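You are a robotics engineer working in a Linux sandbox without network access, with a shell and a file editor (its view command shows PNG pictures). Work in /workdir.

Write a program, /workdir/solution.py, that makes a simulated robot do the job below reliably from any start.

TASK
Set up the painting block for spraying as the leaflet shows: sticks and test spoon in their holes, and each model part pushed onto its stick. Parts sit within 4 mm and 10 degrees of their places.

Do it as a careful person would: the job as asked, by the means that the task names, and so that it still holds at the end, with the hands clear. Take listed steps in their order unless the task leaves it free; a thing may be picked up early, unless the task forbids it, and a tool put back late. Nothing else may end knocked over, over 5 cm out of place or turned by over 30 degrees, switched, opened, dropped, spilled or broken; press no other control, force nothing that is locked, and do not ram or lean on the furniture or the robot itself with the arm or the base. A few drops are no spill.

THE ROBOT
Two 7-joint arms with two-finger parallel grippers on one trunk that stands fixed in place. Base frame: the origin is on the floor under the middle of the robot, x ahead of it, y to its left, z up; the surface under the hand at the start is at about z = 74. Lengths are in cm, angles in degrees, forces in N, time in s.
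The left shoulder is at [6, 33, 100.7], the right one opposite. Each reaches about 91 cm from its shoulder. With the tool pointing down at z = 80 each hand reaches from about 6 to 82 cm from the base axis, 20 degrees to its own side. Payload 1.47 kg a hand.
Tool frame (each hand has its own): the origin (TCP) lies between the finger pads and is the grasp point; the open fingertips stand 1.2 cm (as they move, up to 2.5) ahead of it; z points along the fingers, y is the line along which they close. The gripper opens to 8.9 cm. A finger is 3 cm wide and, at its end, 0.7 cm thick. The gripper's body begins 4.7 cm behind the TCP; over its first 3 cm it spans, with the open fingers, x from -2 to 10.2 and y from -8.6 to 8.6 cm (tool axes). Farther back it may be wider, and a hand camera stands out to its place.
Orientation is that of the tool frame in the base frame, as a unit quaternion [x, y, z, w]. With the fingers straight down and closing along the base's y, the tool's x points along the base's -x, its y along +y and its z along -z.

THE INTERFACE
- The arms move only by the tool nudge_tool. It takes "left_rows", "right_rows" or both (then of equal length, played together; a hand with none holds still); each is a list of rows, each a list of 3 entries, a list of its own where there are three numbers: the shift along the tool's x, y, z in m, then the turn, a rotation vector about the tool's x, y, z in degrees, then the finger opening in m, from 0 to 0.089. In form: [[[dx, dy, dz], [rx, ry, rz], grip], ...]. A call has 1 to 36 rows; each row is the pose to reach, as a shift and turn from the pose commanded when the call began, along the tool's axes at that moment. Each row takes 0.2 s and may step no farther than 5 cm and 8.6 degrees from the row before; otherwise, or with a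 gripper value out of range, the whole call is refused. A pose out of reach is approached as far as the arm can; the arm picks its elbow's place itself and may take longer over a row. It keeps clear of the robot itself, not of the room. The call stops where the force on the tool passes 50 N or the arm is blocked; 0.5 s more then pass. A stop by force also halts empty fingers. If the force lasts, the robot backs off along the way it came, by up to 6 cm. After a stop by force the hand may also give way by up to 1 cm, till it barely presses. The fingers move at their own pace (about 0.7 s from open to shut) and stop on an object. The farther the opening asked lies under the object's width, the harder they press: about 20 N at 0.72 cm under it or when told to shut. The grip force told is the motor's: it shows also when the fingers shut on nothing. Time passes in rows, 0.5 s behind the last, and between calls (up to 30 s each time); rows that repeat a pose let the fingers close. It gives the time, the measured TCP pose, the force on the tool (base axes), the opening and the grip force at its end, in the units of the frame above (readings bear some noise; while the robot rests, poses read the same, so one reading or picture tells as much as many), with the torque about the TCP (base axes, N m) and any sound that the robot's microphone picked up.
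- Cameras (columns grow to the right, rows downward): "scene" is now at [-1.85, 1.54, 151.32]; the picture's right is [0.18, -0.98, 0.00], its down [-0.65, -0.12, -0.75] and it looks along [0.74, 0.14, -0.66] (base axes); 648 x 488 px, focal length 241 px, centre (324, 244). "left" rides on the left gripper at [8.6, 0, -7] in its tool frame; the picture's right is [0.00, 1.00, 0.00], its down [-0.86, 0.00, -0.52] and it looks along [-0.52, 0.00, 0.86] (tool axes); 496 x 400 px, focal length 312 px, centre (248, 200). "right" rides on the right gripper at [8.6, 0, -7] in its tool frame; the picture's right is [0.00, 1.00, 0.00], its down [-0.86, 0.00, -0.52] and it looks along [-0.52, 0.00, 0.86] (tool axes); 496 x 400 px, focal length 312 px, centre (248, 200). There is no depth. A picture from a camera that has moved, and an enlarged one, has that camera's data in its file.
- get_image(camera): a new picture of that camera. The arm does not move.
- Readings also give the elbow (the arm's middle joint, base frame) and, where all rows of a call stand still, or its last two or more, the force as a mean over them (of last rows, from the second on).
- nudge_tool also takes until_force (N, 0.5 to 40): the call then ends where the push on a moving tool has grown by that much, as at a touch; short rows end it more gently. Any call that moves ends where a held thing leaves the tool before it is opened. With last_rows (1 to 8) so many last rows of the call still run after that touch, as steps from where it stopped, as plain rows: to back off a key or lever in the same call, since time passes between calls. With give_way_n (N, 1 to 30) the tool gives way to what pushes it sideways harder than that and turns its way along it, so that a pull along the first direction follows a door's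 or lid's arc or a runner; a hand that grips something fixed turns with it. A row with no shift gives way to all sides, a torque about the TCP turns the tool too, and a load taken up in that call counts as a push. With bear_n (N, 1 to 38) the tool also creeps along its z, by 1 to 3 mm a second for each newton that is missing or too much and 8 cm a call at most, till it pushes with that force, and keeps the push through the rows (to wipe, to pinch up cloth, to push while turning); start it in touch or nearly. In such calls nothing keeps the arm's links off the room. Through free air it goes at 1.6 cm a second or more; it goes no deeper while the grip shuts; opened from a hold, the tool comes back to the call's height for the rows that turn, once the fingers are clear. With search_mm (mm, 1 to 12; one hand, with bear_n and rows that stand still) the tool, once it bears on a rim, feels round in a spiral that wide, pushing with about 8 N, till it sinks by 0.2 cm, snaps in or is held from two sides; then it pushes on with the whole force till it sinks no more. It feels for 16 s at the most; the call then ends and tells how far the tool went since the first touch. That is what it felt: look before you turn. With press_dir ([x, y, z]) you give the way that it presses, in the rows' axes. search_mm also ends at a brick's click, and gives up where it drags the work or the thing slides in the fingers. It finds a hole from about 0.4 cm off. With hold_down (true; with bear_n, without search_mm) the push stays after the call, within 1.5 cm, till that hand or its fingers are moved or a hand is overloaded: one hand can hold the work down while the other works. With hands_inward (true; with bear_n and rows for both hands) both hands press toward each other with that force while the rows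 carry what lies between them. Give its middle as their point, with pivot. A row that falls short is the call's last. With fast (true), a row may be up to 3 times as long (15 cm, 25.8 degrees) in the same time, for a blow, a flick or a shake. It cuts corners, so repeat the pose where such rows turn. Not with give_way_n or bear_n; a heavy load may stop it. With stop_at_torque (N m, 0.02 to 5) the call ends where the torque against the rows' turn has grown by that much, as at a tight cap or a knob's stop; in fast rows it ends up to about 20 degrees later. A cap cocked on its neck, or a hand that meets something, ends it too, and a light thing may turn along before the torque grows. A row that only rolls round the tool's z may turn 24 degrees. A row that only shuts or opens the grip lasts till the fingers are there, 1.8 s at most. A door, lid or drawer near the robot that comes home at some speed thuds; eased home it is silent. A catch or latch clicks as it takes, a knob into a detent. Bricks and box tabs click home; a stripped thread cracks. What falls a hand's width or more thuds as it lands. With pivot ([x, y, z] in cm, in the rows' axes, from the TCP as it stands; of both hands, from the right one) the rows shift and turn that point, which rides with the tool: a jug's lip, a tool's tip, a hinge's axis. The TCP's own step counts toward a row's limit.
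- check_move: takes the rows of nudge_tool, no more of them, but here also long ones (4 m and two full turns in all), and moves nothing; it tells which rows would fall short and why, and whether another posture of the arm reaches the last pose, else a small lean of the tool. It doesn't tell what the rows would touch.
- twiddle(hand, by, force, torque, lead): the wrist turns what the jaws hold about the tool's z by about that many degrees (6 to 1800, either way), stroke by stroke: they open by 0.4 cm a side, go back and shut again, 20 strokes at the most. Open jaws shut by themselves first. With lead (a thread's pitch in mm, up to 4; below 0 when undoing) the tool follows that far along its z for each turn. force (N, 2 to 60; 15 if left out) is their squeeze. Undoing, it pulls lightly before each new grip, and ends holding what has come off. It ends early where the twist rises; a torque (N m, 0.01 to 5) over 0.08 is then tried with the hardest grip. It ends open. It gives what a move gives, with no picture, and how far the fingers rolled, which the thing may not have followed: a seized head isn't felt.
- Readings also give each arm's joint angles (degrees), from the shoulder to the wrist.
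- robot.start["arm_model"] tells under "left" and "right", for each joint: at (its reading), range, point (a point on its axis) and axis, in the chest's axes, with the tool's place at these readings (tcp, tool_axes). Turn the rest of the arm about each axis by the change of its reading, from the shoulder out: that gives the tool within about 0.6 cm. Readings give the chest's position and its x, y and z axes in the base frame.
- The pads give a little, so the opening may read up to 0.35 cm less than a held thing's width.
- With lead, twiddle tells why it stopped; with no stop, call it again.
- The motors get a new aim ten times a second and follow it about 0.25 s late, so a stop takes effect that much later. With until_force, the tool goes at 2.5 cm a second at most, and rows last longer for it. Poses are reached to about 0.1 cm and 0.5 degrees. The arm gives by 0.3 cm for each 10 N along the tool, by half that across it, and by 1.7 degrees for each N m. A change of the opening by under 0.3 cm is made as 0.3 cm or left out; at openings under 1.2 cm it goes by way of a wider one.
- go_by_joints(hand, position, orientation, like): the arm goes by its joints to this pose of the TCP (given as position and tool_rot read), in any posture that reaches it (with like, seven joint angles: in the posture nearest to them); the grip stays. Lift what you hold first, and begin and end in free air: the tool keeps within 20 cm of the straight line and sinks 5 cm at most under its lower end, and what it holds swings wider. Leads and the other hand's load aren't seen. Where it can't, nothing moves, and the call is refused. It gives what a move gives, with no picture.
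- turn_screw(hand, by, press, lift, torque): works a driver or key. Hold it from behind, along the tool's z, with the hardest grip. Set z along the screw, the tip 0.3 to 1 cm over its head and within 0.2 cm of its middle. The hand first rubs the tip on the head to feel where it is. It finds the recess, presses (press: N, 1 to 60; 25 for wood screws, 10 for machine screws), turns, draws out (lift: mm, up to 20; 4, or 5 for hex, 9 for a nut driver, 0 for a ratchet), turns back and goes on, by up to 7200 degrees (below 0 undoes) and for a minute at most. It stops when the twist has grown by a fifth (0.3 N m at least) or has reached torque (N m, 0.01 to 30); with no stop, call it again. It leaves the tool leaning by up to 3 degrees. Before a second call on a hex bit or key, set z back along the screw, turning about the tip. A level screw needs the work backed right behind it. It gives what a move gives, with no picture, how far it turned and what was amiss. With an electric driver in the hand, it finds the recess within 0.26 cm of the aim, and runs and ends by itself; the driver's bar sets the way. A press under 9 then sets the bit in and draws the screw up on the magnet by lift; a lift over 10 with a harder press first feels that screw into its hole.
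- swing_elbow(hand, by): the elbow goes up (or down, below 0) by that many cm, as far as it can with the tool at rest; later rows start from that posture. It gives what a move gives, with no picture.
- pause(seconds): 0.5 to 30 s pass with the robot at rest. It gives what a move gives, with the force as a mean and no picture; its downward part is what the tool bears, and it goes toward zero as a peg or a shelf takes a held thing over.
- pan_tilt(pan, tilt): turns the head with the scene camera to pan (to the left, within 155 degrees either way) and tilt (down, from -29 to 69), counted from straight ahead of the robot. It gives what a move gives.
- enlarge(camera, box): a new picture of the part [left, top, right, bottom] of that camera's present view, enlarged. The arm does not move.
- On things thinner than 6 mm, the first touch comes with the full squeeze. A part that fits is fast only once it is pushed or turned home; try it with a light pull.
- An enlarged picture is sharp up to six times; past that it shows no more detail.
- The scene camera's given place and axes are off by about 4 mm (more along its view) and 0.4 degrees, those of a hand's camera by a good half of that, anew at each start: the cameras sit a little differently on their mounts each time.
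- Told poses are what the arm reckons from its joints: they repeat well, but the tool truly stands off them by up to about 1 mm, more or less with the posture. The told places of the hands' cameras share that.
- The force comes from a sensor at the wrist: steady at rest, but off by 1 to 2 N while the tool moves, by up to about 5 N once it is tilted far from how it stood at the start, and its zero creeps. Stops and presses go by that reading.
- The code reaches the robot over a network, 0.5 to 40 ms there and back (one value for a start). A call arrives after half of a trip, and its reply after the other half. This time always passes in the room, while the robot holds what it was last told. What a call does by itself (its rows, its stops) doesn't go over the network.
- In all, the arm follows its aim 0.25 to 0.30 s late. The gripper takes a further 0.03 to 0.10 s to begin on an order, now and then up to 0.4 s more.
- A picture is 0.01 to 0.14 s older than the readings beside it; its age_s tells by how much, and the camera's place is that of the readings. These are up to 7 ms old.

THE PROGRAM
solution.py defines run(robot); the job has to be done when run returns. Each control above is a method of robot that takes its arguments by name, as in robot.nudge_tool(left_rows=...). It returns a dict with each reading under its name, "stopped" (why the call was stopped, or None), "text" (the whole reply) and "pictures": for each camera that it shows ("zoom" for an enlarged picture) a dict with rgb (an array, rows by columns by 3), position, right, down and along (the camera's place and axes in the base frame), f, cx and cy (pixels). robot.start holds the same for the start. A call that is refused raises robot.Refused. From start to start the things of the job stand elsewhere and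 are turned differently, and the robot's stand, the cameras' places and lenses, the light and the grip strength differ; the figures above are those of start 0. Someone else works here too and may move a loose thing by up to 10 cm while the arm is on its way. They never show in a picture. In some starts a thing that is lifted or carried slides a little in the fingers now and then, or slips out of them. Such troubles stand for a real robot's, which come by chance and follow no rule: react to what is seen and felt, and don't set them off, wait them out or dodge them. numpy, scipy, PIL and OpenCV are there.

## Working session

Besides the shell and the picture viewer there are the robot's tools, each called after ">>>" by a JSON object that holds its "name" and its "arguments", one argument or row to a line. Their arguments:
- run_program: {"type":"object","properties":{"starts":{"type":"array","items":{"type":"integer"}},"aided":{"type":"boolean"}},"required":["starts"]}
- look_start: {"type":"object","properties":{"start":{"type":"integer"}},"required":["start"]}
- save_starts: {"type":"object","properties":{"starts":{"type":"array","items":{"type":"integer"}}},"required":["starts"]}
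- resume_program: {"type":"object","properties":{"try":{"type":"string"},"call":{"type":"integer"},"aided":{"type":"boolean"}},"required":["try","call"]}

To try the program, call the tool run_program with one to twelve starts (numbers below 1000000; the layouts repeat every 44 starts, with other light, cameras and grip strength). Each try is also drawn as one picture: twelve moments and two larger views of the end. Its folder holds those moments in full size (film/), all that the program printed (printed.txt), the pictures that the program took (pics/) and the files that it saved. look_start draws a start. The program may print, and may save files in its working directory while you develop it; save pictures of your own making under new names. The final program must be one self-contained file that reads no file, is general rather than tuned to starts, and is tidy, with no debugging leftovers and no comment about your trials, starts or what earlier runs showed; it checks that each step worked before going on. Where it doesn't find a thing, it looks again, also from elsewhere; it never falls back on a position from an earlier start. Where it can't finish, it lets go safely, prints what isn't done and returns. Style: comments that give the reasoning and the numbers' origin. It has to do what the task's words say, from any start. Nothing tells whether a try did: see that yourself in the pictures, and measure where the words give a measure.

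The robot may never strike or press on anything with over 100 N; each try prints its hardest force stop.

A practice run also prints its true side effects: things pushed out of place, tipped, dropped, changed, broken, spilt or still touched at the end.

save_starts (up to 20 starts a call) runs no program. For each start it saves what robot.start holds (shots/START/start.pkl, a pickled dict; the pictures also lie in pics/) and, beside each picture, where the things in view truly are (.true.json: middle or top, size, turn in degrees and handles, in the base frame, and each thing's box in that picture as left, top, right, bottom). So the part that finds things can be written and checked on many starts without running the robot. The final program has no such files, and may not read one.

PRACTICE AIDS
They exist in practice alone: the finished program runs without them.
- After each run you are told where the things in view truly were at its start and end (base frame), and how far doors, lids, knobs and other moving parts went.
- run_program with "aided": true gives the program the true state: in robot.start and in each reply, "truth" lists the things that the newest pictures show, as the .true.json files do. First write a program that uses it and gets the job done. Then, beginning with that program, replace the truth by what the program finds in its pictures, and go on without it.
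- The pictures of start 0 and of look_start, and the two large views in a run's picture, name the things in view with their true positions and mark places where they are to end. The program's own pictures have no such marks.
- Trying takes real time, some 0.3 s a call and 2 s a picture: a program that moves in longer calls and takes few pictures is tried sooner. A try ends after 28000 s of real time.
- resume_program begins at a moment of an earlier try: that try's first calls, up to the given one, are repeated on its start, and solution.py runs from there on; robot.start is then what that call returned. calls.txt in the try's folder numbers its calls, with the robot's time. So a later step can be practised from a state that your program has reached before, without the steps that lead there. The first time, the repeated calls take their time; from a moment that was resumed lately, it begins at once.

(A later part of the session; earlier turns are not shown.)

```bash
cd /workdir/dev && cat src/50_arm.py src/60_plan.py
```

```text
# ---------------------------------------------------------------------- arms

class Trouble(Exception):
    """A step did not work; the text says what was seen or felt."""


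OVER_ALL = TABLE + 16  # the filled block is 14.3 high
PADS_GIVE = .38  # the opening may read 0.35 under a held thing's width
ROW_SHIFT, ROW_TURN, MAX_ROWS = 4.5, 8.0, 36  # just inside the limits of nudge_tool


def take_picture(robot, name, mount, camera=None, point=None, span=None):
    """A whole picture or, given the camera's present view, `span` cm of it round a point, enlarged."""
    if camera is None:
        return View.of(robot.get_image(camera=name)['pictures'][name], mount)
    half = camera.size / 2 * np.clip(span * camera.scale(point) / camera.size[1], 1 / 6, 1)
    middle = np.clip(camera.project(point), half, camera.size - half)
    corners = [int(round(value)) for value in (*(middle - half), *(middle + half))]
    return View.of(robot.enlarge(camera=name, box=corners)['pictures']['zoom'], mount)


class Arm:
    """One arm with its gripper and camera."""

    def __init__(self, robot, side):
        self.robot, self.side = robot, side
        self.mirror = 1 if side == 'right' else -1
        start, model = robot.start, robot.start['arm_model'][side]
        chest = shift(start['chest position'])
        chest[:3, :3] = np.transpose(start['chest axes'])
        self.zero = np.array(model['at'])
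        self.pivots = apply(chest, model['point'])
        self.axes = np.array(model['axis']) @ chest[:3, :3].T
        self.axes /= length(self.axes)[:, None]
        self.zero_tool = shift(model['tcp'])
        self.zero_tool[:3, :3] = np.transpose(model['tool_axes'])
        self.zero_tool = chest @ self.zero_tool
        self.mount = np.eye(4)
        self.opening = start[side + '_gripper_width']
        self.load = self.hold = self.grip = None  # the thing held, how, and its pose in the tool frame
        self.parked = False
        self.snags = []  # tool poses at which something went wrong
        self.note(start)

    def note(self, reply):
        self.pose = shift(reply[self.side + '_position'])
        self.pose[:3, :3] = Rotation.from_quat(reply[self.side + '_tool_rot']).as_matrix()
        self.joints = np.array(reply[self.side + '_joint angles'])
        self.width = reply[self.side + '_gripper_width']
        self.force = np.array(reply[self.side + '_force'])
        return reply

    # Kinematics

    def forward(self, joints):
        """Tool poses, joint axes and points on them, for rows of joint angles."""
        moved, axes, pivots = shift(np.zeros((len(joints), 3))), [], []
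        for axis, pivot, angles in zip(self.axes, self.pivots, (joints - self.zero).T):
            axes.append(moved[:, :3, :3] @ axis)
            pivots.append(moved[:, :3, :3] @ pivot + origin(moved))
            moved = moved @ shift(pivot) @ turn(axis, angles) @ shift(-pivot)
        return moved @ self.zero_tool, np.stack(axes, 1), np.stack(pivots, 1)

    def solve(self, poses):
        """Joint angles for tool poses with the elbow straight up (joint 3 at zero), and the miss."""
        wrist = origin(poses) - 25 * poses[:, :3, 2] - self.pivots[0]
        joints = np.tile([0.0, 20, 0, 80, 0, 70, 0], (len(poses), 1))
        joints[:, 0] = self.mirror * np.degrees(np.arctan2(wrist[:, 1], wrist[:, 0]))
        left = inverse(self.forward(joints)[0]) @ poses
        joints[:, 6] = self.mirror * np.degrees(
            np.arctan2(left[:, 1, 0] - left[:, 0, 1], left[:, 0, 0] + left[:, 1, 1]))
        for _ in range(14):  # damped least squares, in which a radian counts as 30 cm
            tool, axes, pivots = self.forward(joints)
            twist = np.cross(tool[:, :3, :3], poses[:, :3, :3], axis=1).sum(2) / 2
            miss = np.hstack([origin(poses) - origin(tool), 30 * twist])
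            slopes = np.concatenate([np.cross(axes, origin(tool)[:, None] - pivots), 30 * axes], 2)
            slopes[:, 2] = 0
            step = slopes @ np.linalg.solve(slopes.transpose(0, 2, 1) @ slopes + 4 * np.eye(6), miss[..., None])
            step = np.degrees(step[..., 0])
            joints += step / np.maximum(1, np.abs(step).max(1, keepdims=True) / 20)
            joints[:, 6] = wrap(joints[:, 6])
        return joints, np.abs(poses - tool).max((1, 2))

    def strain(self, joints, miss):
        """A cost that grows toward a stretched elbow (joint 4), a straight or folded wrist (6)
        and the end of the wrist's roll (7), and is infinite close to them."""
        elbow, wrist, roll = joints[:, 3], joints[:, 5], np.abs(joints[:, 6])
        nearness = np.array([ramp(elbow, 62, 44), ramp(elbow, 145, 165), ramp(wrist, 30, 10),
                             ramp(wrist, 110, 135), ramp(roll, 110, 160)])
        return np.where((miss < .1) & (nearness.max(0) < 1), 3 * (nearness ** 2).sum(0), np.inf)

    def effort(self, poses, opening, obstacles, least_gap=.25):
        """The cost of holding the tool at each pose: strain, and want of room for hand and wrist."""
        joints, miss = self.solve(poses)
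        cost = self.strain(joints, miss)
        able = np.isfinite(cost)
        if able.any():
            points, radii = hand_balls(opening)
            pivots = self.forward(joints[able])[2]
            elbow, wrist, flange = pivots[:, 3], pivots[:, 5], pivots[:, 6]
            behind = flange - 9 * poses[able, :3, 2]
            links = np.stack([flange, behind, wrist, .75 * wrist + .25 * elbow, (wrist + elbow) / 2], 1)
            points = np.concatenate([spread_over(poses[able], points), links], 1)
            radii = np.append(radii, [5.5, 6.5, 7, 7, 7])
            gap = clearance(points, radii, obstacles)
            gap = np.minimum(gap, (points[..., 2] - radii - TABLE)[:, radii > 0].min(1))
            cost[able] += np.where(gap > least_gap, 8 * ramp(gap, 1.3, .25) ** 2 + ramp(gap, 2, 1) / 2, np.inf)
            # Fingers that meet the table before their load does have to let it drop the rest.
            drop = np.maximum(TABLE - points[..., 2].min(1), 0)
            cost[able] += np.where(drop < .9, 6 * drop, np.inf)
        for snag in self.snags:
            off = inverse(snag) @ poses
            cost += 4 * (length(origin(off)) < 8) * (length(rotvec(off)) < 25)
        return cost

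    # Moving

    def play(self, poses, until_force=None):
        """One row for each pose; returns whether a touch or a block stopped the arm."""
        options = {'until_force': until_force} if until_force else {}
        while len(poses):
            steps = inverse(self.pose) @ poses[:MAX_ROWS]
            turns = rotvec(steps)
            count = max(1, int(np.cumprod(length(turns) < 150).sum()))  # rotation vectors jump at 180
            rows = [[(origin(step) / 100).tolist(), vector.tolist(), float(self.opening) / 100]
                    for step, vector in zip(steps[:count], turns)]
            reply = self.note(self.robot.nudge_tool(**{self.side + '_rows': rows}, **options))
            if self.load and not self.holds():
                raise Trouble(f'the {self.load.kind.name} has left the fingers')
            if reply['stopped']:
                return True
            poses = poses[count:]
        return False

    def line(self, target, pace=ROW_SHIFT, until_force=None):
        """Straight to a pose at `pace` cm a row; returns whether it was stopped."""
        way, vector = origin(target) - origin(self.pose), rotvec(inverse(self.pose) @ target)
        count = int(max(length(way) / pace, length(vector) / ROW_TURN)) + 1
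        parts = np.arange(1, count + 1) / count
        return self.play(shift(parts[:, None] * way) @ self.pose @ turn(vector, parts), until_force)

    def reach(self, target, pace=ROW_SHIFT, until_force=None):
        """Like line, through what should be free air."""
        if self.line(target, pace, until_force):
            self.give_up(target, f'the {self.side} hand met something')
        self.expect(target)

    def expect(self, target):
        if length(origin(self.pose) - origin(target)) > .6 or length(rotvec(inverse(self.pose) @ target)) > 3:
            self.give_up(target, f'the {self.side} arm fell short of its aim')

    def give_up(self, target, text):
        self.snags.append(target)
        raise Trouble(text)

    def set_fingers(self, opening):
        self.opening = min(opening, WIDE)
        self.play(np.array([self.pose] * 2))

    def holds(self):
        return self.width > self.hold.width - PADS_GIVE

    def outer_points(self):
        """The hand and its load as points in the tool frame."""
        points = hand_balls(max(self.opening, self.width))[0]
        if self.load:
            points = np.vstack([points, apply(self.grip, self.load.kind.points)])
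        return points

    def overhead(self, pose):
        """The pose raised until hand and load are over all the work. The arm's reach is shorter
        up there, so the tool leans outward as far as that needs."""
        axis = np.cross(origin(pose) - self.pivots[0], Z)
        leans = np.arange(0, 22, 3)
        poses = about(origin(pose), turn(axis / length(axis), leans)) @ pose
        poses[:, 2, 3] += np.maximum(0, OVER_ALL - spread_over(poses, self.outer_points())[..., 2].min(1))
        return poses[np.argmin(self.strain(*self.solve(poses)) + leans / 3)]

    def rise(self):
        target = self.overhead(self.pose)
        if target[2, 3] > self.pose[2, 3] + .5:
            self.line(target, 2.0)

    def by_joints(self, target):
        self.note(self.robot.go_by_joints(
            hand=self.side, position=origin(target).tolist(),
            orientation=Rotation.from_matrix(target[:3, :3]).as_quat().tolist(),
            like=np.clip(self.solve(target[None])[0][0], -174, 174).tolist()))

    def travel(self, target, obstacles):
        """To a pose over the work. Blending the joint angles turns the wrist the way that it can go;
        the path is raised wherever it would sag or pass a leaflet."""
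        self.rise()
        self.parked = False
        first, last = self.solve(np.array([self.pose, target]))[0]
        parts = np.linspace(0, 1, 241)
        path = self.forward(first + parts[:, None] * (last - first))[0]
        points = spread_over(path, self.outer_points())
        lift = OVER_ALL - points[..., 2].min(1)
        for column in obstacles:
            if column[6] > OVER_ALL - 2:
                lift = np.maximum(lift, ((beside(points, column) < 1) * (column[6] + 1.5 - points[..., 2])).max(1))
        lift = (lift - 60 * np.abs(parts - parts[:, None])).max(1)  # ramps, no steps
        path[:, 2, 3] += np.clip(lift, 0, 150 * np.minimum(parts, 1 - parts))
        path[-1] = target
        rows = [self.pose]
        for pose, following in zip(path, path[1:]):
            step = inverse(rows[-1]) @ following
            if length(origin(step)) > ROW_SHIFT or length(rotvec(step)) > ROW_TURN - .5:
                rows.append(pose)
        if self.play(np.array(rows[1:] + [target] * 2)):
            raise Trouble(f'the {self.side} arm was stopped on its way')
        if np.abs(self.joints - last).max() > 25:  # the robot has let the elbow swing out
            self.by_joints(target)
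        self.expect(target)

    def park(self, obstacles=None):
        """Out to its own side, clear of the other arm and of the head camera's view of the mat."""
        target = upright(35, -50, 110, 150) @ DOWN if self.side == 'right' else upright(30, 65, 110, 230) @ DOWN
        if obstacles is None:
            self.rise()
            self.by_joints(target)
        elif not self.parked:
            self.travel(target, obstacles)
        self.parked = True

    # Looking

    def camera(self, pose, hiding):
        """The hand camera as it would be with the tool at a pose."""
        own = [(hand_solids(round(self.width, 2)), pose)]
        if self.load:
            own.append((self.load.kind.solids, pose @ self.grip))
        return Camera(pose @ HAND_CAMERA @ self.mount, 312.5, (248, 200), (496, 400), own + list(hiding))

    def look(self, hiding, point=None, span=None):
        camera = self.camera(self.pose, hiding)
        view = take_picture(self.robot, self.side, self.mount, None if point is None else camera, point, span)
        view.hiding = camera.hiding
        return view

    def viewpoints(self, point, distances, obstacles):
        """Tool poses from which the camera faces a point, with their cost; steep, near views are cheap."""
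        cameras = np.array([shift(point) @ turn(Z, heading) @ turn(Y, slant) @ DOWN @ upright(0, 0, -distance, roll)
                            for distance in distances for slant in (8, 25, 42)
                            for heading in range(0, 360, 45) for roll in range(0, 360, 30)])
        poses = cameras @ inverse(HAND_CAMERA)
        cost = self.effort(poses, WIDE, obstacles) + length(origin(poses) - point) / 4
        cost += 8 * (1 + cameras[:, 2, 2]) + 2 * (1 + poses[:, 2, 2])
        able = np.isfinite(cost) & (spread_over(poses, hand_balls(WIDE)[0])[..., 2].min(1) > OVER_ALL)
        return poses[able], cost[able]


# ------------------------------------------------------------------ planning

PICK_SLACKS = ((1.4, 0), (.7, 4))  # how much wider than a thing the fingers open, and the cost of that
RELEASE_SLACK = 1.0
STRAIGHT_LIFT = 3.8  # a stick is out of the deepest hole, with 1 cm to spare
TILTS = (-56, -48, -40, -32, -26, -20, -15, -10, -5, 0, 5, 10, 16, 24, 32, 40)  # below 0 raises the camera
STEEPEST = 58  # the most that the tool may lean; beyond that the wrist nears the table

Plan = namedtuple('Plan', 'cost arm thing hold opening pick place')  # pick and place are tool poses
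NO_PLAN = Plan(np.inf, *[None] * 6)


def pad_depth(slope, height, across, width):
    """How far from the pads' end a point `across` from their middle lies, if their lowest corner
    is `height` under it; `slope` tells how steeply each of the tool's axes points down."""
    drop = (PAD_CORNER * np.hypot(slope[0], slope[2]) + abs(slope[0]) * (PAD_HALF - PAD_CORNER)
            - slope[0] * across + abs(slope[1]) * (width / 2 + 2 * PAD_THICK))
    return PAD_CORNER + (height - drop) / slope[2]


def grips(thing, hold):
    """The ways to take a thing by a hold: their cost, and its pose in the tool frame."""
    kind, standing = thing.kind, stands(thing.pose)
    spins = (0,) if kind.on_end(thing.pose) else (0, 180)
    # A tank is round about its length, so it can be taken however it has rolled.
    rolls = (0, -6, 6, -11, 11) if kind is TANK and not hold.spin else (0,)
    unrolled = turn(X, -np.degrees(np.arctan2(*thing.pose[2, 1:3])) * (kind is TANK and not standing))
    floor = hold.floor if standing else kind.lowest(thing.pose) + .05
    height = apply(np.eye(4) if standing else thing.pose, hold.point)[2] - floor
    dislike = hold.cost if standing or hold.width > SHAFT else 12  # a shaft on the table leaves the pads little
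    for spin, tilt, roll in itertools.product(spins, TILTS if standing else range(0, 360, 6), rolls):
        attitude = unrolled @ turn(Z, spin + hold.spin) @ turn(X, roll) @ turn(Y, -tilt) @ DOWN
        slope = -(attitude if standing else thing.pose @ attitude)[2, :3]
        lean = np.degrees(np.arccos(np.clip(slope[2], -1, 1)))
        if lean > STEEPEST or abs(slope[1]) > .25:
            continue
        natural = (PAD_HALF - PAD_CORNER) * np.clip(slope[0] / .57, -1, 1)  # toward the lower corner
        # Near an edge of the pads a thing leaves more room on that side.
        for across in (natural,) if kind in PARTS and standing else (natural, -1, 1) if standing else (natural, 0):
            deepest = min(1.5, pad_depth(slope, height, across, hold.width))
            for depth in {deepest} if standing else {deepest, min(deepest, .7), min(deepest, .33)}:
                held = inverse(shift(hold.point) @ attitude @ shift([-across, 0, depth - fingertip(hold.width)]))
                if depth > .15 and apply(held, kind.points)[:, 2].min() > PALM + .4:
                    cost = dislike + (lean / 24) ** 2 + (roll / 6) ** 2 + abs(across - natural)
                    yield cost + 3 * (min(deepest, .9) - min(depth, .9)), held


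def alike(thing):
    """The poses that are as good as the thing's own: a round thing on its end may be turned at will."""
    return thing.pose @ turn(Z, np.arange(0, 360, 10 if thing.kind.on_end(thing.pose) else 360))


def all_alike(things):
    return np.reshape([alike(thing) for thing in things], (-1, 4, 4))


def points_down(tools):
    """Which tool poses lean no more than STEEPEST and have the two pads about level with each other."""
    return (tools[..., 2, 2] < -np.cos(np.radians(STEEPEST))) & (np.abs(tools[..., 2, 1]) < .3)


def tool_costs(arm, poses, held, opening, obstacles):
    """The cost of having a thing at each pose (columns) in each grip (rows), and of lifting it from there."""
    tools = poses @ inverse(held)[:, None]
    cost = np.full(tools.shape[:2], np.inf)
    able = points_down(tools)
    if able.any():
        cost[able] = arm.effort(tools[able], min(opening, WIDE), obstacles)
    able = np.isfinite(cost)
    if able.any():
        cost[able] += arm.strain(*arm.solve(shift(STRAIGHT_LIFT * Z) @ tools[able]))
    return cost


def plan_moves(arms, things, goals, obstacles, limit=np.inf, onward=0):
    """For each of some things in one stance, the cheapest way for one hand to take it to one of the
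    goal poses, each of which adds its `onward` cost. Ways that cost over `limit`, or clearly more
    than the best of all, are not looked for."""
    sources, plans = all_alike(things), [NO_PLAN] * len(things)
    if not len(sources) or not len(goals):
        return plans
    batches, size = [], max(800 // (len(goals) + len(sources) + 6), 1)
    for hold in things[0].kind.holds:
        options = [(cost, held) for cost, held in grips(things[0], hold) if points_down(goals @ inverse(held)).any()]
        options.sort(key=lambda option: option[0])
        for arm, first in itertools.product(arms, range(0, len(options), size)):
            cost, held = map(np.array, zip(*options[first:first + size]))
            batches.append((cost + arm.parked / 2, held, arm, hold))
    for cost, held, arm, hold in sorted(batches, key=lambda batch: batch[0][0]):
        if cost[0] + np.min(onward) >= limit - .3:
            break
        picking = np.zeros((len(cost), len(sources), len(PICK_SLACKS)))
        placing = np.zeros((len(cost), len(goals))) + onward
        for poses in sorted((goals, sources), key=len):  # the side with fewer poses rules out most grips sooner
            able = cost + picking.min((1, 2)) + placing.min(1) < limit
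            if poses is goals:
                placing[able] += tool_costs(arm, goals, held[able], hold.width + RELEASE_SLACK, obstacles)
            else:
                picking[able] = np.dstack([tool_costs(arm, sources, held[able], hold.width + slack, obstacles) + extra
                                           for slack, extra in PICK_SLACKS])
        totals = picking + (cost + placing.min(1))[:, None, None]
        for i, (thing, own) in enumerate(zip(things, np.split(totals, len(things), 1))):
            if own.min() < min(limit, plans[i].cost):
                grip, source, slack = np.unravel_index(own.argmin(), own.shape)
                pick, place = np.array([alike(thing)[source], goals[placing[grip].argmin()]]) @ inverse(held[grip])
                plans[i] = Plan(own.min(), arm, thing, hold, min(hold.width + PICK_SLACKS[slack][0], WIDE), pick, place)
        limit = min(limit, totals.min() + 2 * (len(things) > 1))
    return plans
```

```bash
cd /workdir/dev && cat src/70_bench.py
```

```text
# ----------------------------------------------------------------- the bench

SEEN = .45  # a true match scores 0.6 to 0.85, bare table or another thing mostly under 0.4
HANDY = np.array([50, 0, TABLE])  # both arms reach here with ease
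VIEWING = (29, 38)  # distances at which a hand camera takes in the block, and a sixth of the bench


class Thing:
    def __init__(self, kind, pose):
        self.kind, self.pose = kind, pose

    def middle(self):
        return apply(self.pose, self.kind.height / 2 * Z)

    def bulk(self):
        return apply(self.pose, self.kind.solids[0].middle)


class Fixture:
    """The block or the stand: something flat with holes."""

    def __init__(self, name, solids, top, depth):
        self.name, self.solids, self.top, self.depth = name, solids, top, depth
        self.pose, self.slots = np.eye(4), []

    def heights(self, points):
        """Its height over the table under each of the points."""
        own = apply(inverse(self.pose), points)
        return self.top * np.all(np.abs(own[..., :2]) < self.solids[1].points[:, :2].max(0), axis=-1)

    def move(self, pose):
        for slot in self.slots:
            if slot.thing:
                slot.thing.pose = pose @ inverse(self.pose) @ slot.thing.pose
        self.pose = pose


class Slot:
    """A place for a thing: in a hole of a fixture, or on the stick of the slot `under`."""

    def __init__(self, fixture, kind, hole, ring=None, under=None):
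        self.fixture, self.kind, self.hole, self.under = fixture, kind, hole, under
        self.marks = hole_marks(hole, fixture.top, ring)
        self.depth = kind.socket or fixture.depth
        self.thing = None
        fixture.slots.append(self)

    def __str__(self):
        number = [slot for slot in self.fixture.slots if slot.kind is self.kind].index(self) + 1
        return f'{self.kind.name} {number}'

    def stick(self):
        return self.under and self.under.thing

    def pivot(self):
        """The middle of the hole, about which a stick leans in its play."""
        return shift(apply(self.fixture.pose, [*self.hole, self.fixture.top - self.fixture.depth / 2]))

    def ideal(self):
        """The pose that the leaflet shows. Tanks lie across the block, tails away from the yellow
        row; the spoon has its back to that row."""
        height = self.fixture.top - self.fixture.depth + (self.under.kind.height - self.depth if self.under else 0)
        return self.fixture.pose @ upright(*self.hole, height, 90 if self.kind is TANK else 0)

    def goal(self):
        """The ideal pose, moved to where the top of the stick leans."""
        if not self.stick():
            return self.ideal()
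        top = self.under.kind.height * Z
        return shift(apply(self.stick().pose, top) - apply(self.under.ideal(), top)) @ self.ideal()

    def miss(self):
        """How far its thing is off, as a share of the 4 mm and 10 degrees that the task allows."""
        if not self.thing or self.thing.kind is not self.kind:
            return np.inf
        off = inverse(self.ideal()) @ self.thing.pose
        angle = length(rotvec(off)) if self.kind.keyed else lean_of(off)
        return max(length(self.thing.middle() - Thing(self.kind, self.ideal()).middle()) / .4, angle / 10)


def make_block():
    """The block with its slots in the order of the leaflet's steps 2 to 6."""
    block = Fixture('block', BLOCK, BLOCK_TOP, BLOCK_HOLE_DEPTH)

    def add_row(kind, holes, ring, parts):
        for stick, part in zip([Slot(block, kind, hole, ring) for hole in holes], parts * 2):
            Slot(block, part, stick.hole, under=stick)

    add_row(TALL, RED_HOLES, 'red', (TANK, COWLING))
    Slot(block, SPOON, WHITE_HOLE, 'white')
    add_row(SHORT, YELLOW_HOLES, 'yellow', (WHEEL, SPINNER))
    return block


def make_stand():
    stand = Fixture('stand', STAND, STAND_TOP, STAND_HOLE_DEPTH)
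    for kind, hole in STAND_HOLES:
        slot = Slot(stand, kind, hole)
        slot.thing = Thing(kind, slot.ideal())
    return stand


class Bench:
    """What is where, and the looks that keep that up to date."""

    def __init__(self, robot):
        self.robot = robot
        self.arms = [Arm(robot, 'right'), Arm(robot, 'left')]
        self.fixtures = self.block, self.stand = make_block(), make_stand()
        self.slots = self.stand.slots + self.block.slots
        self.things = [slot.thing for slot in self.stand.slots]
        self.head_mount = np.eye(4)
        self.mat = self.leaflet = None
        self.vain_searches = Counter()

    def slot_of(self, thing):
        return next((slot for slot in self.slots if slot.thing is thing), None)

    def open_slots(self, kind):
        """The empty slots that a kind of thing would go into, whether it belongs there or not."""
        return [slot for slot in self.slots if not slot.thing and (slot.stick() if kind in PARTS else not slot.under)]

    def slot_at(self, kind, pose):
        return next((slot for slot in self.open_slots(kind)
                     if stands(pose) and length(origin(slot.ideal()) - origin(pose)) < slot.depth), None)

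    def loose(self):
        return [thing for thing in self.things if not self.slot_of(thing)]

    def unplaced(self, kind):
        placed = [slot.thing for slot in self.block.slots if slot.kind is kind]
        return [thing for thing in self.things if thing.kind is kind and thing not in placed and stands(thing.pose)]

    def missing(self, kind):
        return sum(slot.kind is kind for slot in self.block.slots) - sum(thing.kind is kind for thing in self.things)

    def take_out(self, thing):
        if self.slot_of(thing):
            self.slot_of(thing).thing = None

    def forget(self, thing):
        self.take_out(thing)
        self.things.remove(thing)

    def bodies(self, *without):
        without += tuple(arm.load for arm in self.arms)
        return ([(fixture.solids[:2], fixture.pose) for fixture in self.fixtures if fixture not in without]
                + [(thing.kind.solids, thing.pose) for thing in self.things if thing not in without])

    def screens(self, *without):
        return self.bodies(*without) + [(LEAFLET, self.leaflet)] + neighbouring_work(self.mat)[:1]

    def obstacles(self, *without):
        return columns(self.bodies(*without) + [leaflet_steps(self.leaflet)] + neighbouring_work(self.mat))

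    def obstacles_to_come(self):
        return columns([(slot.kind.solids, slot.ideal()) for slot in self.block.slots if not slot.thing])

    def surface(self):
        """A grid over all that a thing may lie on, from the bench's edge to the neighbouring work."""
        points = grid(self.mat[0] + np.array([-21, 34]), self.mat[1] + np.array([-37, 40]))
        return points + sum(fixture.heights(points) for fixture in self.fixtures)[..., None] * Z

    def free_spots(self, thing):
        """Places on the mat with room round them; first those that both arms reach with ease."""
        cells = np.mgrid[-13:11, -26:25].reshape(2, -1).T
        points = self.mat + np.pad(cells, ((0, 0), (0, 1)))
        obstacles = np.array(self.obstacles(thing) + self.obstacles_to_come())
        gaps = beside(points[:, None], obstacles.T)
        room = (gaps - np.minimum(obstacles[:, 6] - TABLE, 14) / 4).min(1)
        worth = np.minimum(room, 6.5) - length(points - HANDY) / 10
        worth[gaps.min(1) < thing.kind.size / 2 + 1] = -np.inf
        spots = []
        while np.isfinite(worth.max()) and len(spots) < 4:
            spots.append(points[worth.argmax()])
            worth[length(points - spots[-1]) < 7] = -np.inf
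        return spots

    def take_turn(self, arm):
        """One arm works at a time."""
        for other in self.arms:
            if other is not arm:
                other.park(self.obstacles())

    # Looking round

    def head_view(self, whole=None, point=None, span=None):
        return take_picture(self.robot, 'scene', self.head_mount, whole, point, span)

    def mat_view(self):
        self.take_turn(None)
        return self.head_view(self.head_view(), self.mat + 2 * X + 2 * Z, 62)

    def observer(self, point):
        """The arm that can look at a point from more sides."""
        return max(self.arms, key=lambda arm: len(arm.viewpoints(point, VIEWING, self.obstacles())[0]))

    def tour(self, arm, point, stops=3, distances=VIEWING):
        """Takes the open hand to viewpoints that differ in place and turn, and yields at each."""
        self.take_turn(arm)
        poses, cost = arm.viewpoints(point, distances, self.obstacles())
        eyes = origin(poses @ HAND_CAMERA)
        cost += 12 * covered(point, eyes, self.screens(*self.fixtures))
        arm.opening = WIDE
        for _ in range(min(stops, len(poses))):
            best = cost.argmin()
            arm.travel(poses[best], self.obstacles())
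            yield
            cost += 6 * ramp(length(rotvec(inverse(poses[best]) @ poses)), 120, 0)
            cost += 6 * ramp(length(eyes - eyes[best]), 20, 0)

    def find_fixtures(self):
        """Finds mat, leaflet, block and stand with the head camera; returns the view of the mat."""
        for pan, tilt in ((10, 50), (25, 42), (-5, 56)):
            self.robot.pan_tilt(pan=pan, tilt=tilt)
            whole = self.head_view()
            mat = find_mat(whole)
            if mat is None:
                continue
            close = self.head_view(whole, mat + 2 * X + 2 * Z, 62)
            (block_score, block), (stand_score, stand) = find_block(close, mat), find_stand(close, mat)
            if min(block_score, stand_score) > SEEN:
                self.mat, self.leaflet = mat, find_leaflet(whole, mat)
                self.block.move(block)
                self.stand.move(stand)
                return close
        raise Trouble('the block and the stand of sticks are not to be seen')

    def calibrate(self, arm):
        """Looks at the block with the hand turned three ways, to learn how its camera really sits."""
        shots = [(arm.look([]), arm.pose) for _ in self.tour(arm, origin(self.block.pose) + BLOCK_TOP * Z)]
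        if not shots:
            raise Trouble(f'the {arm.side} hand cannot get a look at the block')
        correction, block = find_mount(shots, self.block.pose)
        views = [view.moved(view.pose @ correction @ inverse(view.pose)) for view, _ in shots]
        if min(score(view, BLOCK, block) for view in views) < SEEN:
            raise Trouble(f'the {arm.side} hand\'s pictures of the block do not agree')
        arm.mount = arm.mount @ correction
        self.block.move(block)

    def prepare(self):
        """Learns the cameras' errors and where everything stands."""
        for arm in self.arms:
            arm.park()
        close = self.find_fixtures()
        as_seen = self.block.pose
        for arm in self.arms:
            self.calibrate(arm)
        # The hands have found the block to a mm, and that shows how far off the head camera is.
        first = np.append(close.axes @ (origin(as_seen) - origin(self.block.pose)), np.zeros(3))
        scenes = [(close, BLOCK, lambda state: as_told(close, state) @ self.block.pose)]
        self.head_mount = self.head_mount @ inverse(motion(adjust(scenes, first, (.4, .4, .8, .4, .4, .4), .5)))
        self.take_turn(None)
        view = self.find_fixtures().behind(self.screens())
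        spots = [spot for spot in odd_spots(view, self.surface()) if spot[2] < TABLE + 1]
        found = [(value, Thing(kind, pose)) for kind in PARTS
                 for value, pose in find_loose(view, spots, kind, kind.stances[:1])]
        for value, thing in sorted(found, key=lambda item: -item[0]):
            if value > .6 and self.missing(thing.kind) and self.is_new(thing):
                self.things.append(thing)

    def is_new(self, thing):
        return all(length(thing.bulk() - other.bulk()) > 2 * other.kind.solids[0].points[:, 1].max() - .3
                   for other in self.things)

    def survey(self):
        """Checks with the head camera that the fixtures and the loose things are where they were."""
        view = self.mat_view()
        for fixture in self.fixtures:
            value, pose = refind(view.behind(self.screens(fixture)), fixture.solids, fixture.pose, 1)
            if value < SEEN:
                value, pose = refind(view, fixture.solids, fixture.pose, 11, 45)
            if value > SEEN:
                fixture.move(pose)
        for thing in self.loose():
            if not self.measure([view], thing):
                self.forget(thing)

    def overviews(self):
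        """The head's view of the bench, then a hand's of each sixth of it."""
        yield self.mat_view()
        for x, y in ((12, 0), (12, 23), (-10, 23), (-10, 0), (-10, -22), (14, -22)):
            point = self.mat + [x, y, 0]
            arm = self.observer(point)
            for _ in self.tour(arm, point, 1, VIEWING[1:]):
                yield arm.look([])

    def seek(self):
        """Looks everywhere for whatever is missing."""
        def wanted():
            return [kind for kind in KINDS if self.missing(kind) and self.vain_searches[kind] < 2]

        views, tried = self.overviews(), []
        while wanted():
            view = next(views, None)
            if view is None:
                self.vain_searches.update(wanted())
                break
            view = view.behind(self.screens())
            spots = odd_spots(view, self.surface())
            for kind in wanted():
                places = spots + [origin(slot.ideal()) for slot in self.open_slots(kind)]
                patience = self.missing(kind) + 1
                for value, pose in find_loose(view, places, kind, kind.flat_stances):
                    guess = Thing(kind, pose)
                    fresh = all(length(guess.bulk() - other.bulk()) > 3 for other in tried if other.kind is kind)
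                    if value > SEEN and patience and self.missing(kind) and fresh and self.is_new(guess):
                        tried.append(guess)
                        patience -= 1
                        self.examine(guess)

    # Looking closely

    def examine(self, guess):
        """Finds out from three sides whether a thing is about where it is guessed to be, and how it lies."""
        kind, point = guess.kind, guess.bulk()
        arm = self.observer(point)
        views = [arm.look(self.screens(), point, kind.size + 9) for _ in self.tour(arm, point)]
        if len(views) < 3:
            return
        thing = Thing(kind, find_fallen(views, kind, point))
        if np.median([score(view, kind.solids, thing.pose) for view in views]) > SEEN and self.is_new(thing):
            self.things.append(thing)
            slot = self.slot_at(kind, thing.pose)
            if slot:
                slot.thing = thing
            for level in () if slot else TABLE + np.array([0, STAND_TOP, BLOCK_TOP]):
                if abs(kind.lowest(thing.pose) - level) < .5:
                    thing.pose = kind.settled(thing.pose, level)

    def check_fixture(self, arm, fixture):
        """Measures a fixture in the arm's present posture, so that the arm's own error drops out."""
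        plain = arm.look([])
        view = plain.behind(self.screens(fixture))
        level = shift((TABLE - fixture.pose[2, 3]) * Z) @ fixture.pose
        value, pose = refind(view, fixture.solids, level, .8)
        if value > SEEN:
            fixture.move(pose)
        elif in_sight(outline(view, fixture.solids, level)) > .9:
            raise Trouble(f'the {fixture.name} is no longer where it was')
        return plain

    def check_hole(self, arm, slot):
        fixture = slot.fixture
        view = arm.look(self.screens(fixture), apply(fixture.pose, slot.marks[0].middle), 6)
        pose = fit([view], slot.marks, fixture.pose, (.08, .08, 0, 0, 0, 0), reach=.2)
        if score(view, slot.marks, pose) > SEEN:
            fixture.move(pose)

    def measure(self, views, thing, reach=.6):
        """Refines a thing's pose; returns False if the pictures show that it isn't there."""
        kind, slot = thing.kind, self.slot_of(thing)
        views = [view.behind(self.screens(thing)) for view in views]
        yaws = (-12, -6, 0, 6, 12) if kind.keyed else (0,)
        rise = .05 if len(views) == 1 else .4  # one picture can't tell a rise from a lean
        if slot is None:
            _, pose = refind(views[0], kind.solids, thing.pose, reach, 0 if kind.on_end(thing.pose) else 6)
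        elif slot.under is None:
            leans = [(0, 0, 0, a, b, yaw) for a in np.arange(-3, 3.1, .75) for b in np.arange(-3, 3.1, .75)
                     for yaw in yaws if np.hypot(a, b) < 7 / slot.depth]
            prior = upright(*origin(slot.ideal()), yaw_of(thing.pose))
            pose = best_fit(views, kind.solids, prior, (.06, .06, rise, 1.5, 1.5, 8), slot.pivot(), leans)
        else:
            prior = upright(*origin(slot.ideal()), yaw_of(thing.pose))
            moves = [(x, y, 0, 0, 0, yaw) for x in (-.25, 0, .25) for y in (-.25, 0, .25) for yaw in yaws]
            pose = best_fit(views, kind.solids, prior, (.3, .3, rise, 3, 3, 15), shift(origin(prior) + Z), moves)
        sight = sum(in_sight(outline(view, kind.solids, pose)) for view in views)
        seen = sum(score(view, kind.solids, pose) for view in views) > .33 * max(sight, 1)
        if seen:
            thing.pose = pose
        return seen or sight < .8

    def locate(self, arm, thing, reach=.6):
        """Measures a thing with the hand camera from where the hand is."""
        if not self.measure([arm.look([], thing.middle(), thing.kind.size + 2 * reach + 1)], thing, reach):
            self.forget(thing)
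            raise Trouble(f'the {thing.kind.name} is not where it should be')

    def check_grip(self, arm, *earlier):
        """Measures how the held thing sits in the fingers, which leave it free to slide and turn only
        in the plane of their pads. An earlier picture, with another background, keeps the edges of
        the background from passing for the thing's own. Returns the new picture."""
        kind, pose = arm.load.kind, arm.pose @ arm.grip
        view = arm.look(self.screens(), apply(pose, kind.height / 2 * Z), kind.size + 2)
        del view.hiding[1]  # the load itself
        views = [view] + [old.moved(view.pose @ inverse(old.pose)) for old in earlier]
        # In the shade of the fingers white and grey say nothing.
        solids = [Solid(solid.points, None if solid.tone in ('white', 'grey') else solid.tone) for solid in kind.solids]
        frame = upright(*apply(pose, arm.hold.point), yaw_of(arm.pose @ turn(Z, 90)) - 90)
        # The camera can't tell how low a stick hangs; that is left to the touch.
        drops, pace = ((-1, -.5, 0, .4), 4) if kind in PARTS else ((0,), 1.5)
        near = [(x, 0, 0, 0, a, 0) for x in (-.3, 0, .3) for a in (-3, -1.5, 0, 1.5, 3)]
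        far = [(x, 0, z, 0, a, 0) for x in (-.7, -.35, 0, .35, .7) for z in drops for a in np.arange(-12, 13, pace)]
        kept = best_fit(views, solids, pose, (.15, .06, .05, .6, 2, 2), frame, near)
        slid = best_fit(views, solids, pose, (.3, .06, .05 + np.std(drops) / 2, .6, 6, 2), frame, far)
        if evidence(views, solids, slid) > evidence(views, solids, kept) + .05:
            kept = slid
        arm.grip = inverse(arm.pose) @ kept
        return view

    def go_over(self, arm, pose, solids, target, hiding):
        """Goes over the work near a pose, to where the hand camera sees most of a target."""
        across = pose[:3, 1] * [1, 1, 0]
        steps = np.array([a * across + b * np.cross(across, Z) for a in (0, -5, 5, -8, 8) for b in (0, -4, 4)])
        poses = shift(steps) @ arm.overhead(pose)
        seen = np.array([outline(arm.camera(pose, hiding), solids, target).seen for pose in poses])
        cost = arm.effort(poses, arm.width, self.obstacles()) / 30 + length(steps) / 60 - seen
        arm.travel(poses[cost.argmin()], self.obstacles())

    def inspect(self):
        """Measures from three sides how everything sits on the block."""
        point = origin(self.block.pose) + 8 * Z
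        arm = self.observer(point)
        views = [self.check_fixture(arm, self.block).moved(inverse(self.block.pose)) for _ in self.tour(arm, point)]
        views = [view.moved(self.block.pose) for view in views]
        topped = [slot.under for slot in self.block.slots if slot.thing]
        for slot in self.block.slots:
            if slot.thing and slot not in topped and not self.measure(views, slot.thing):
                self.forget(slot.thing)
```

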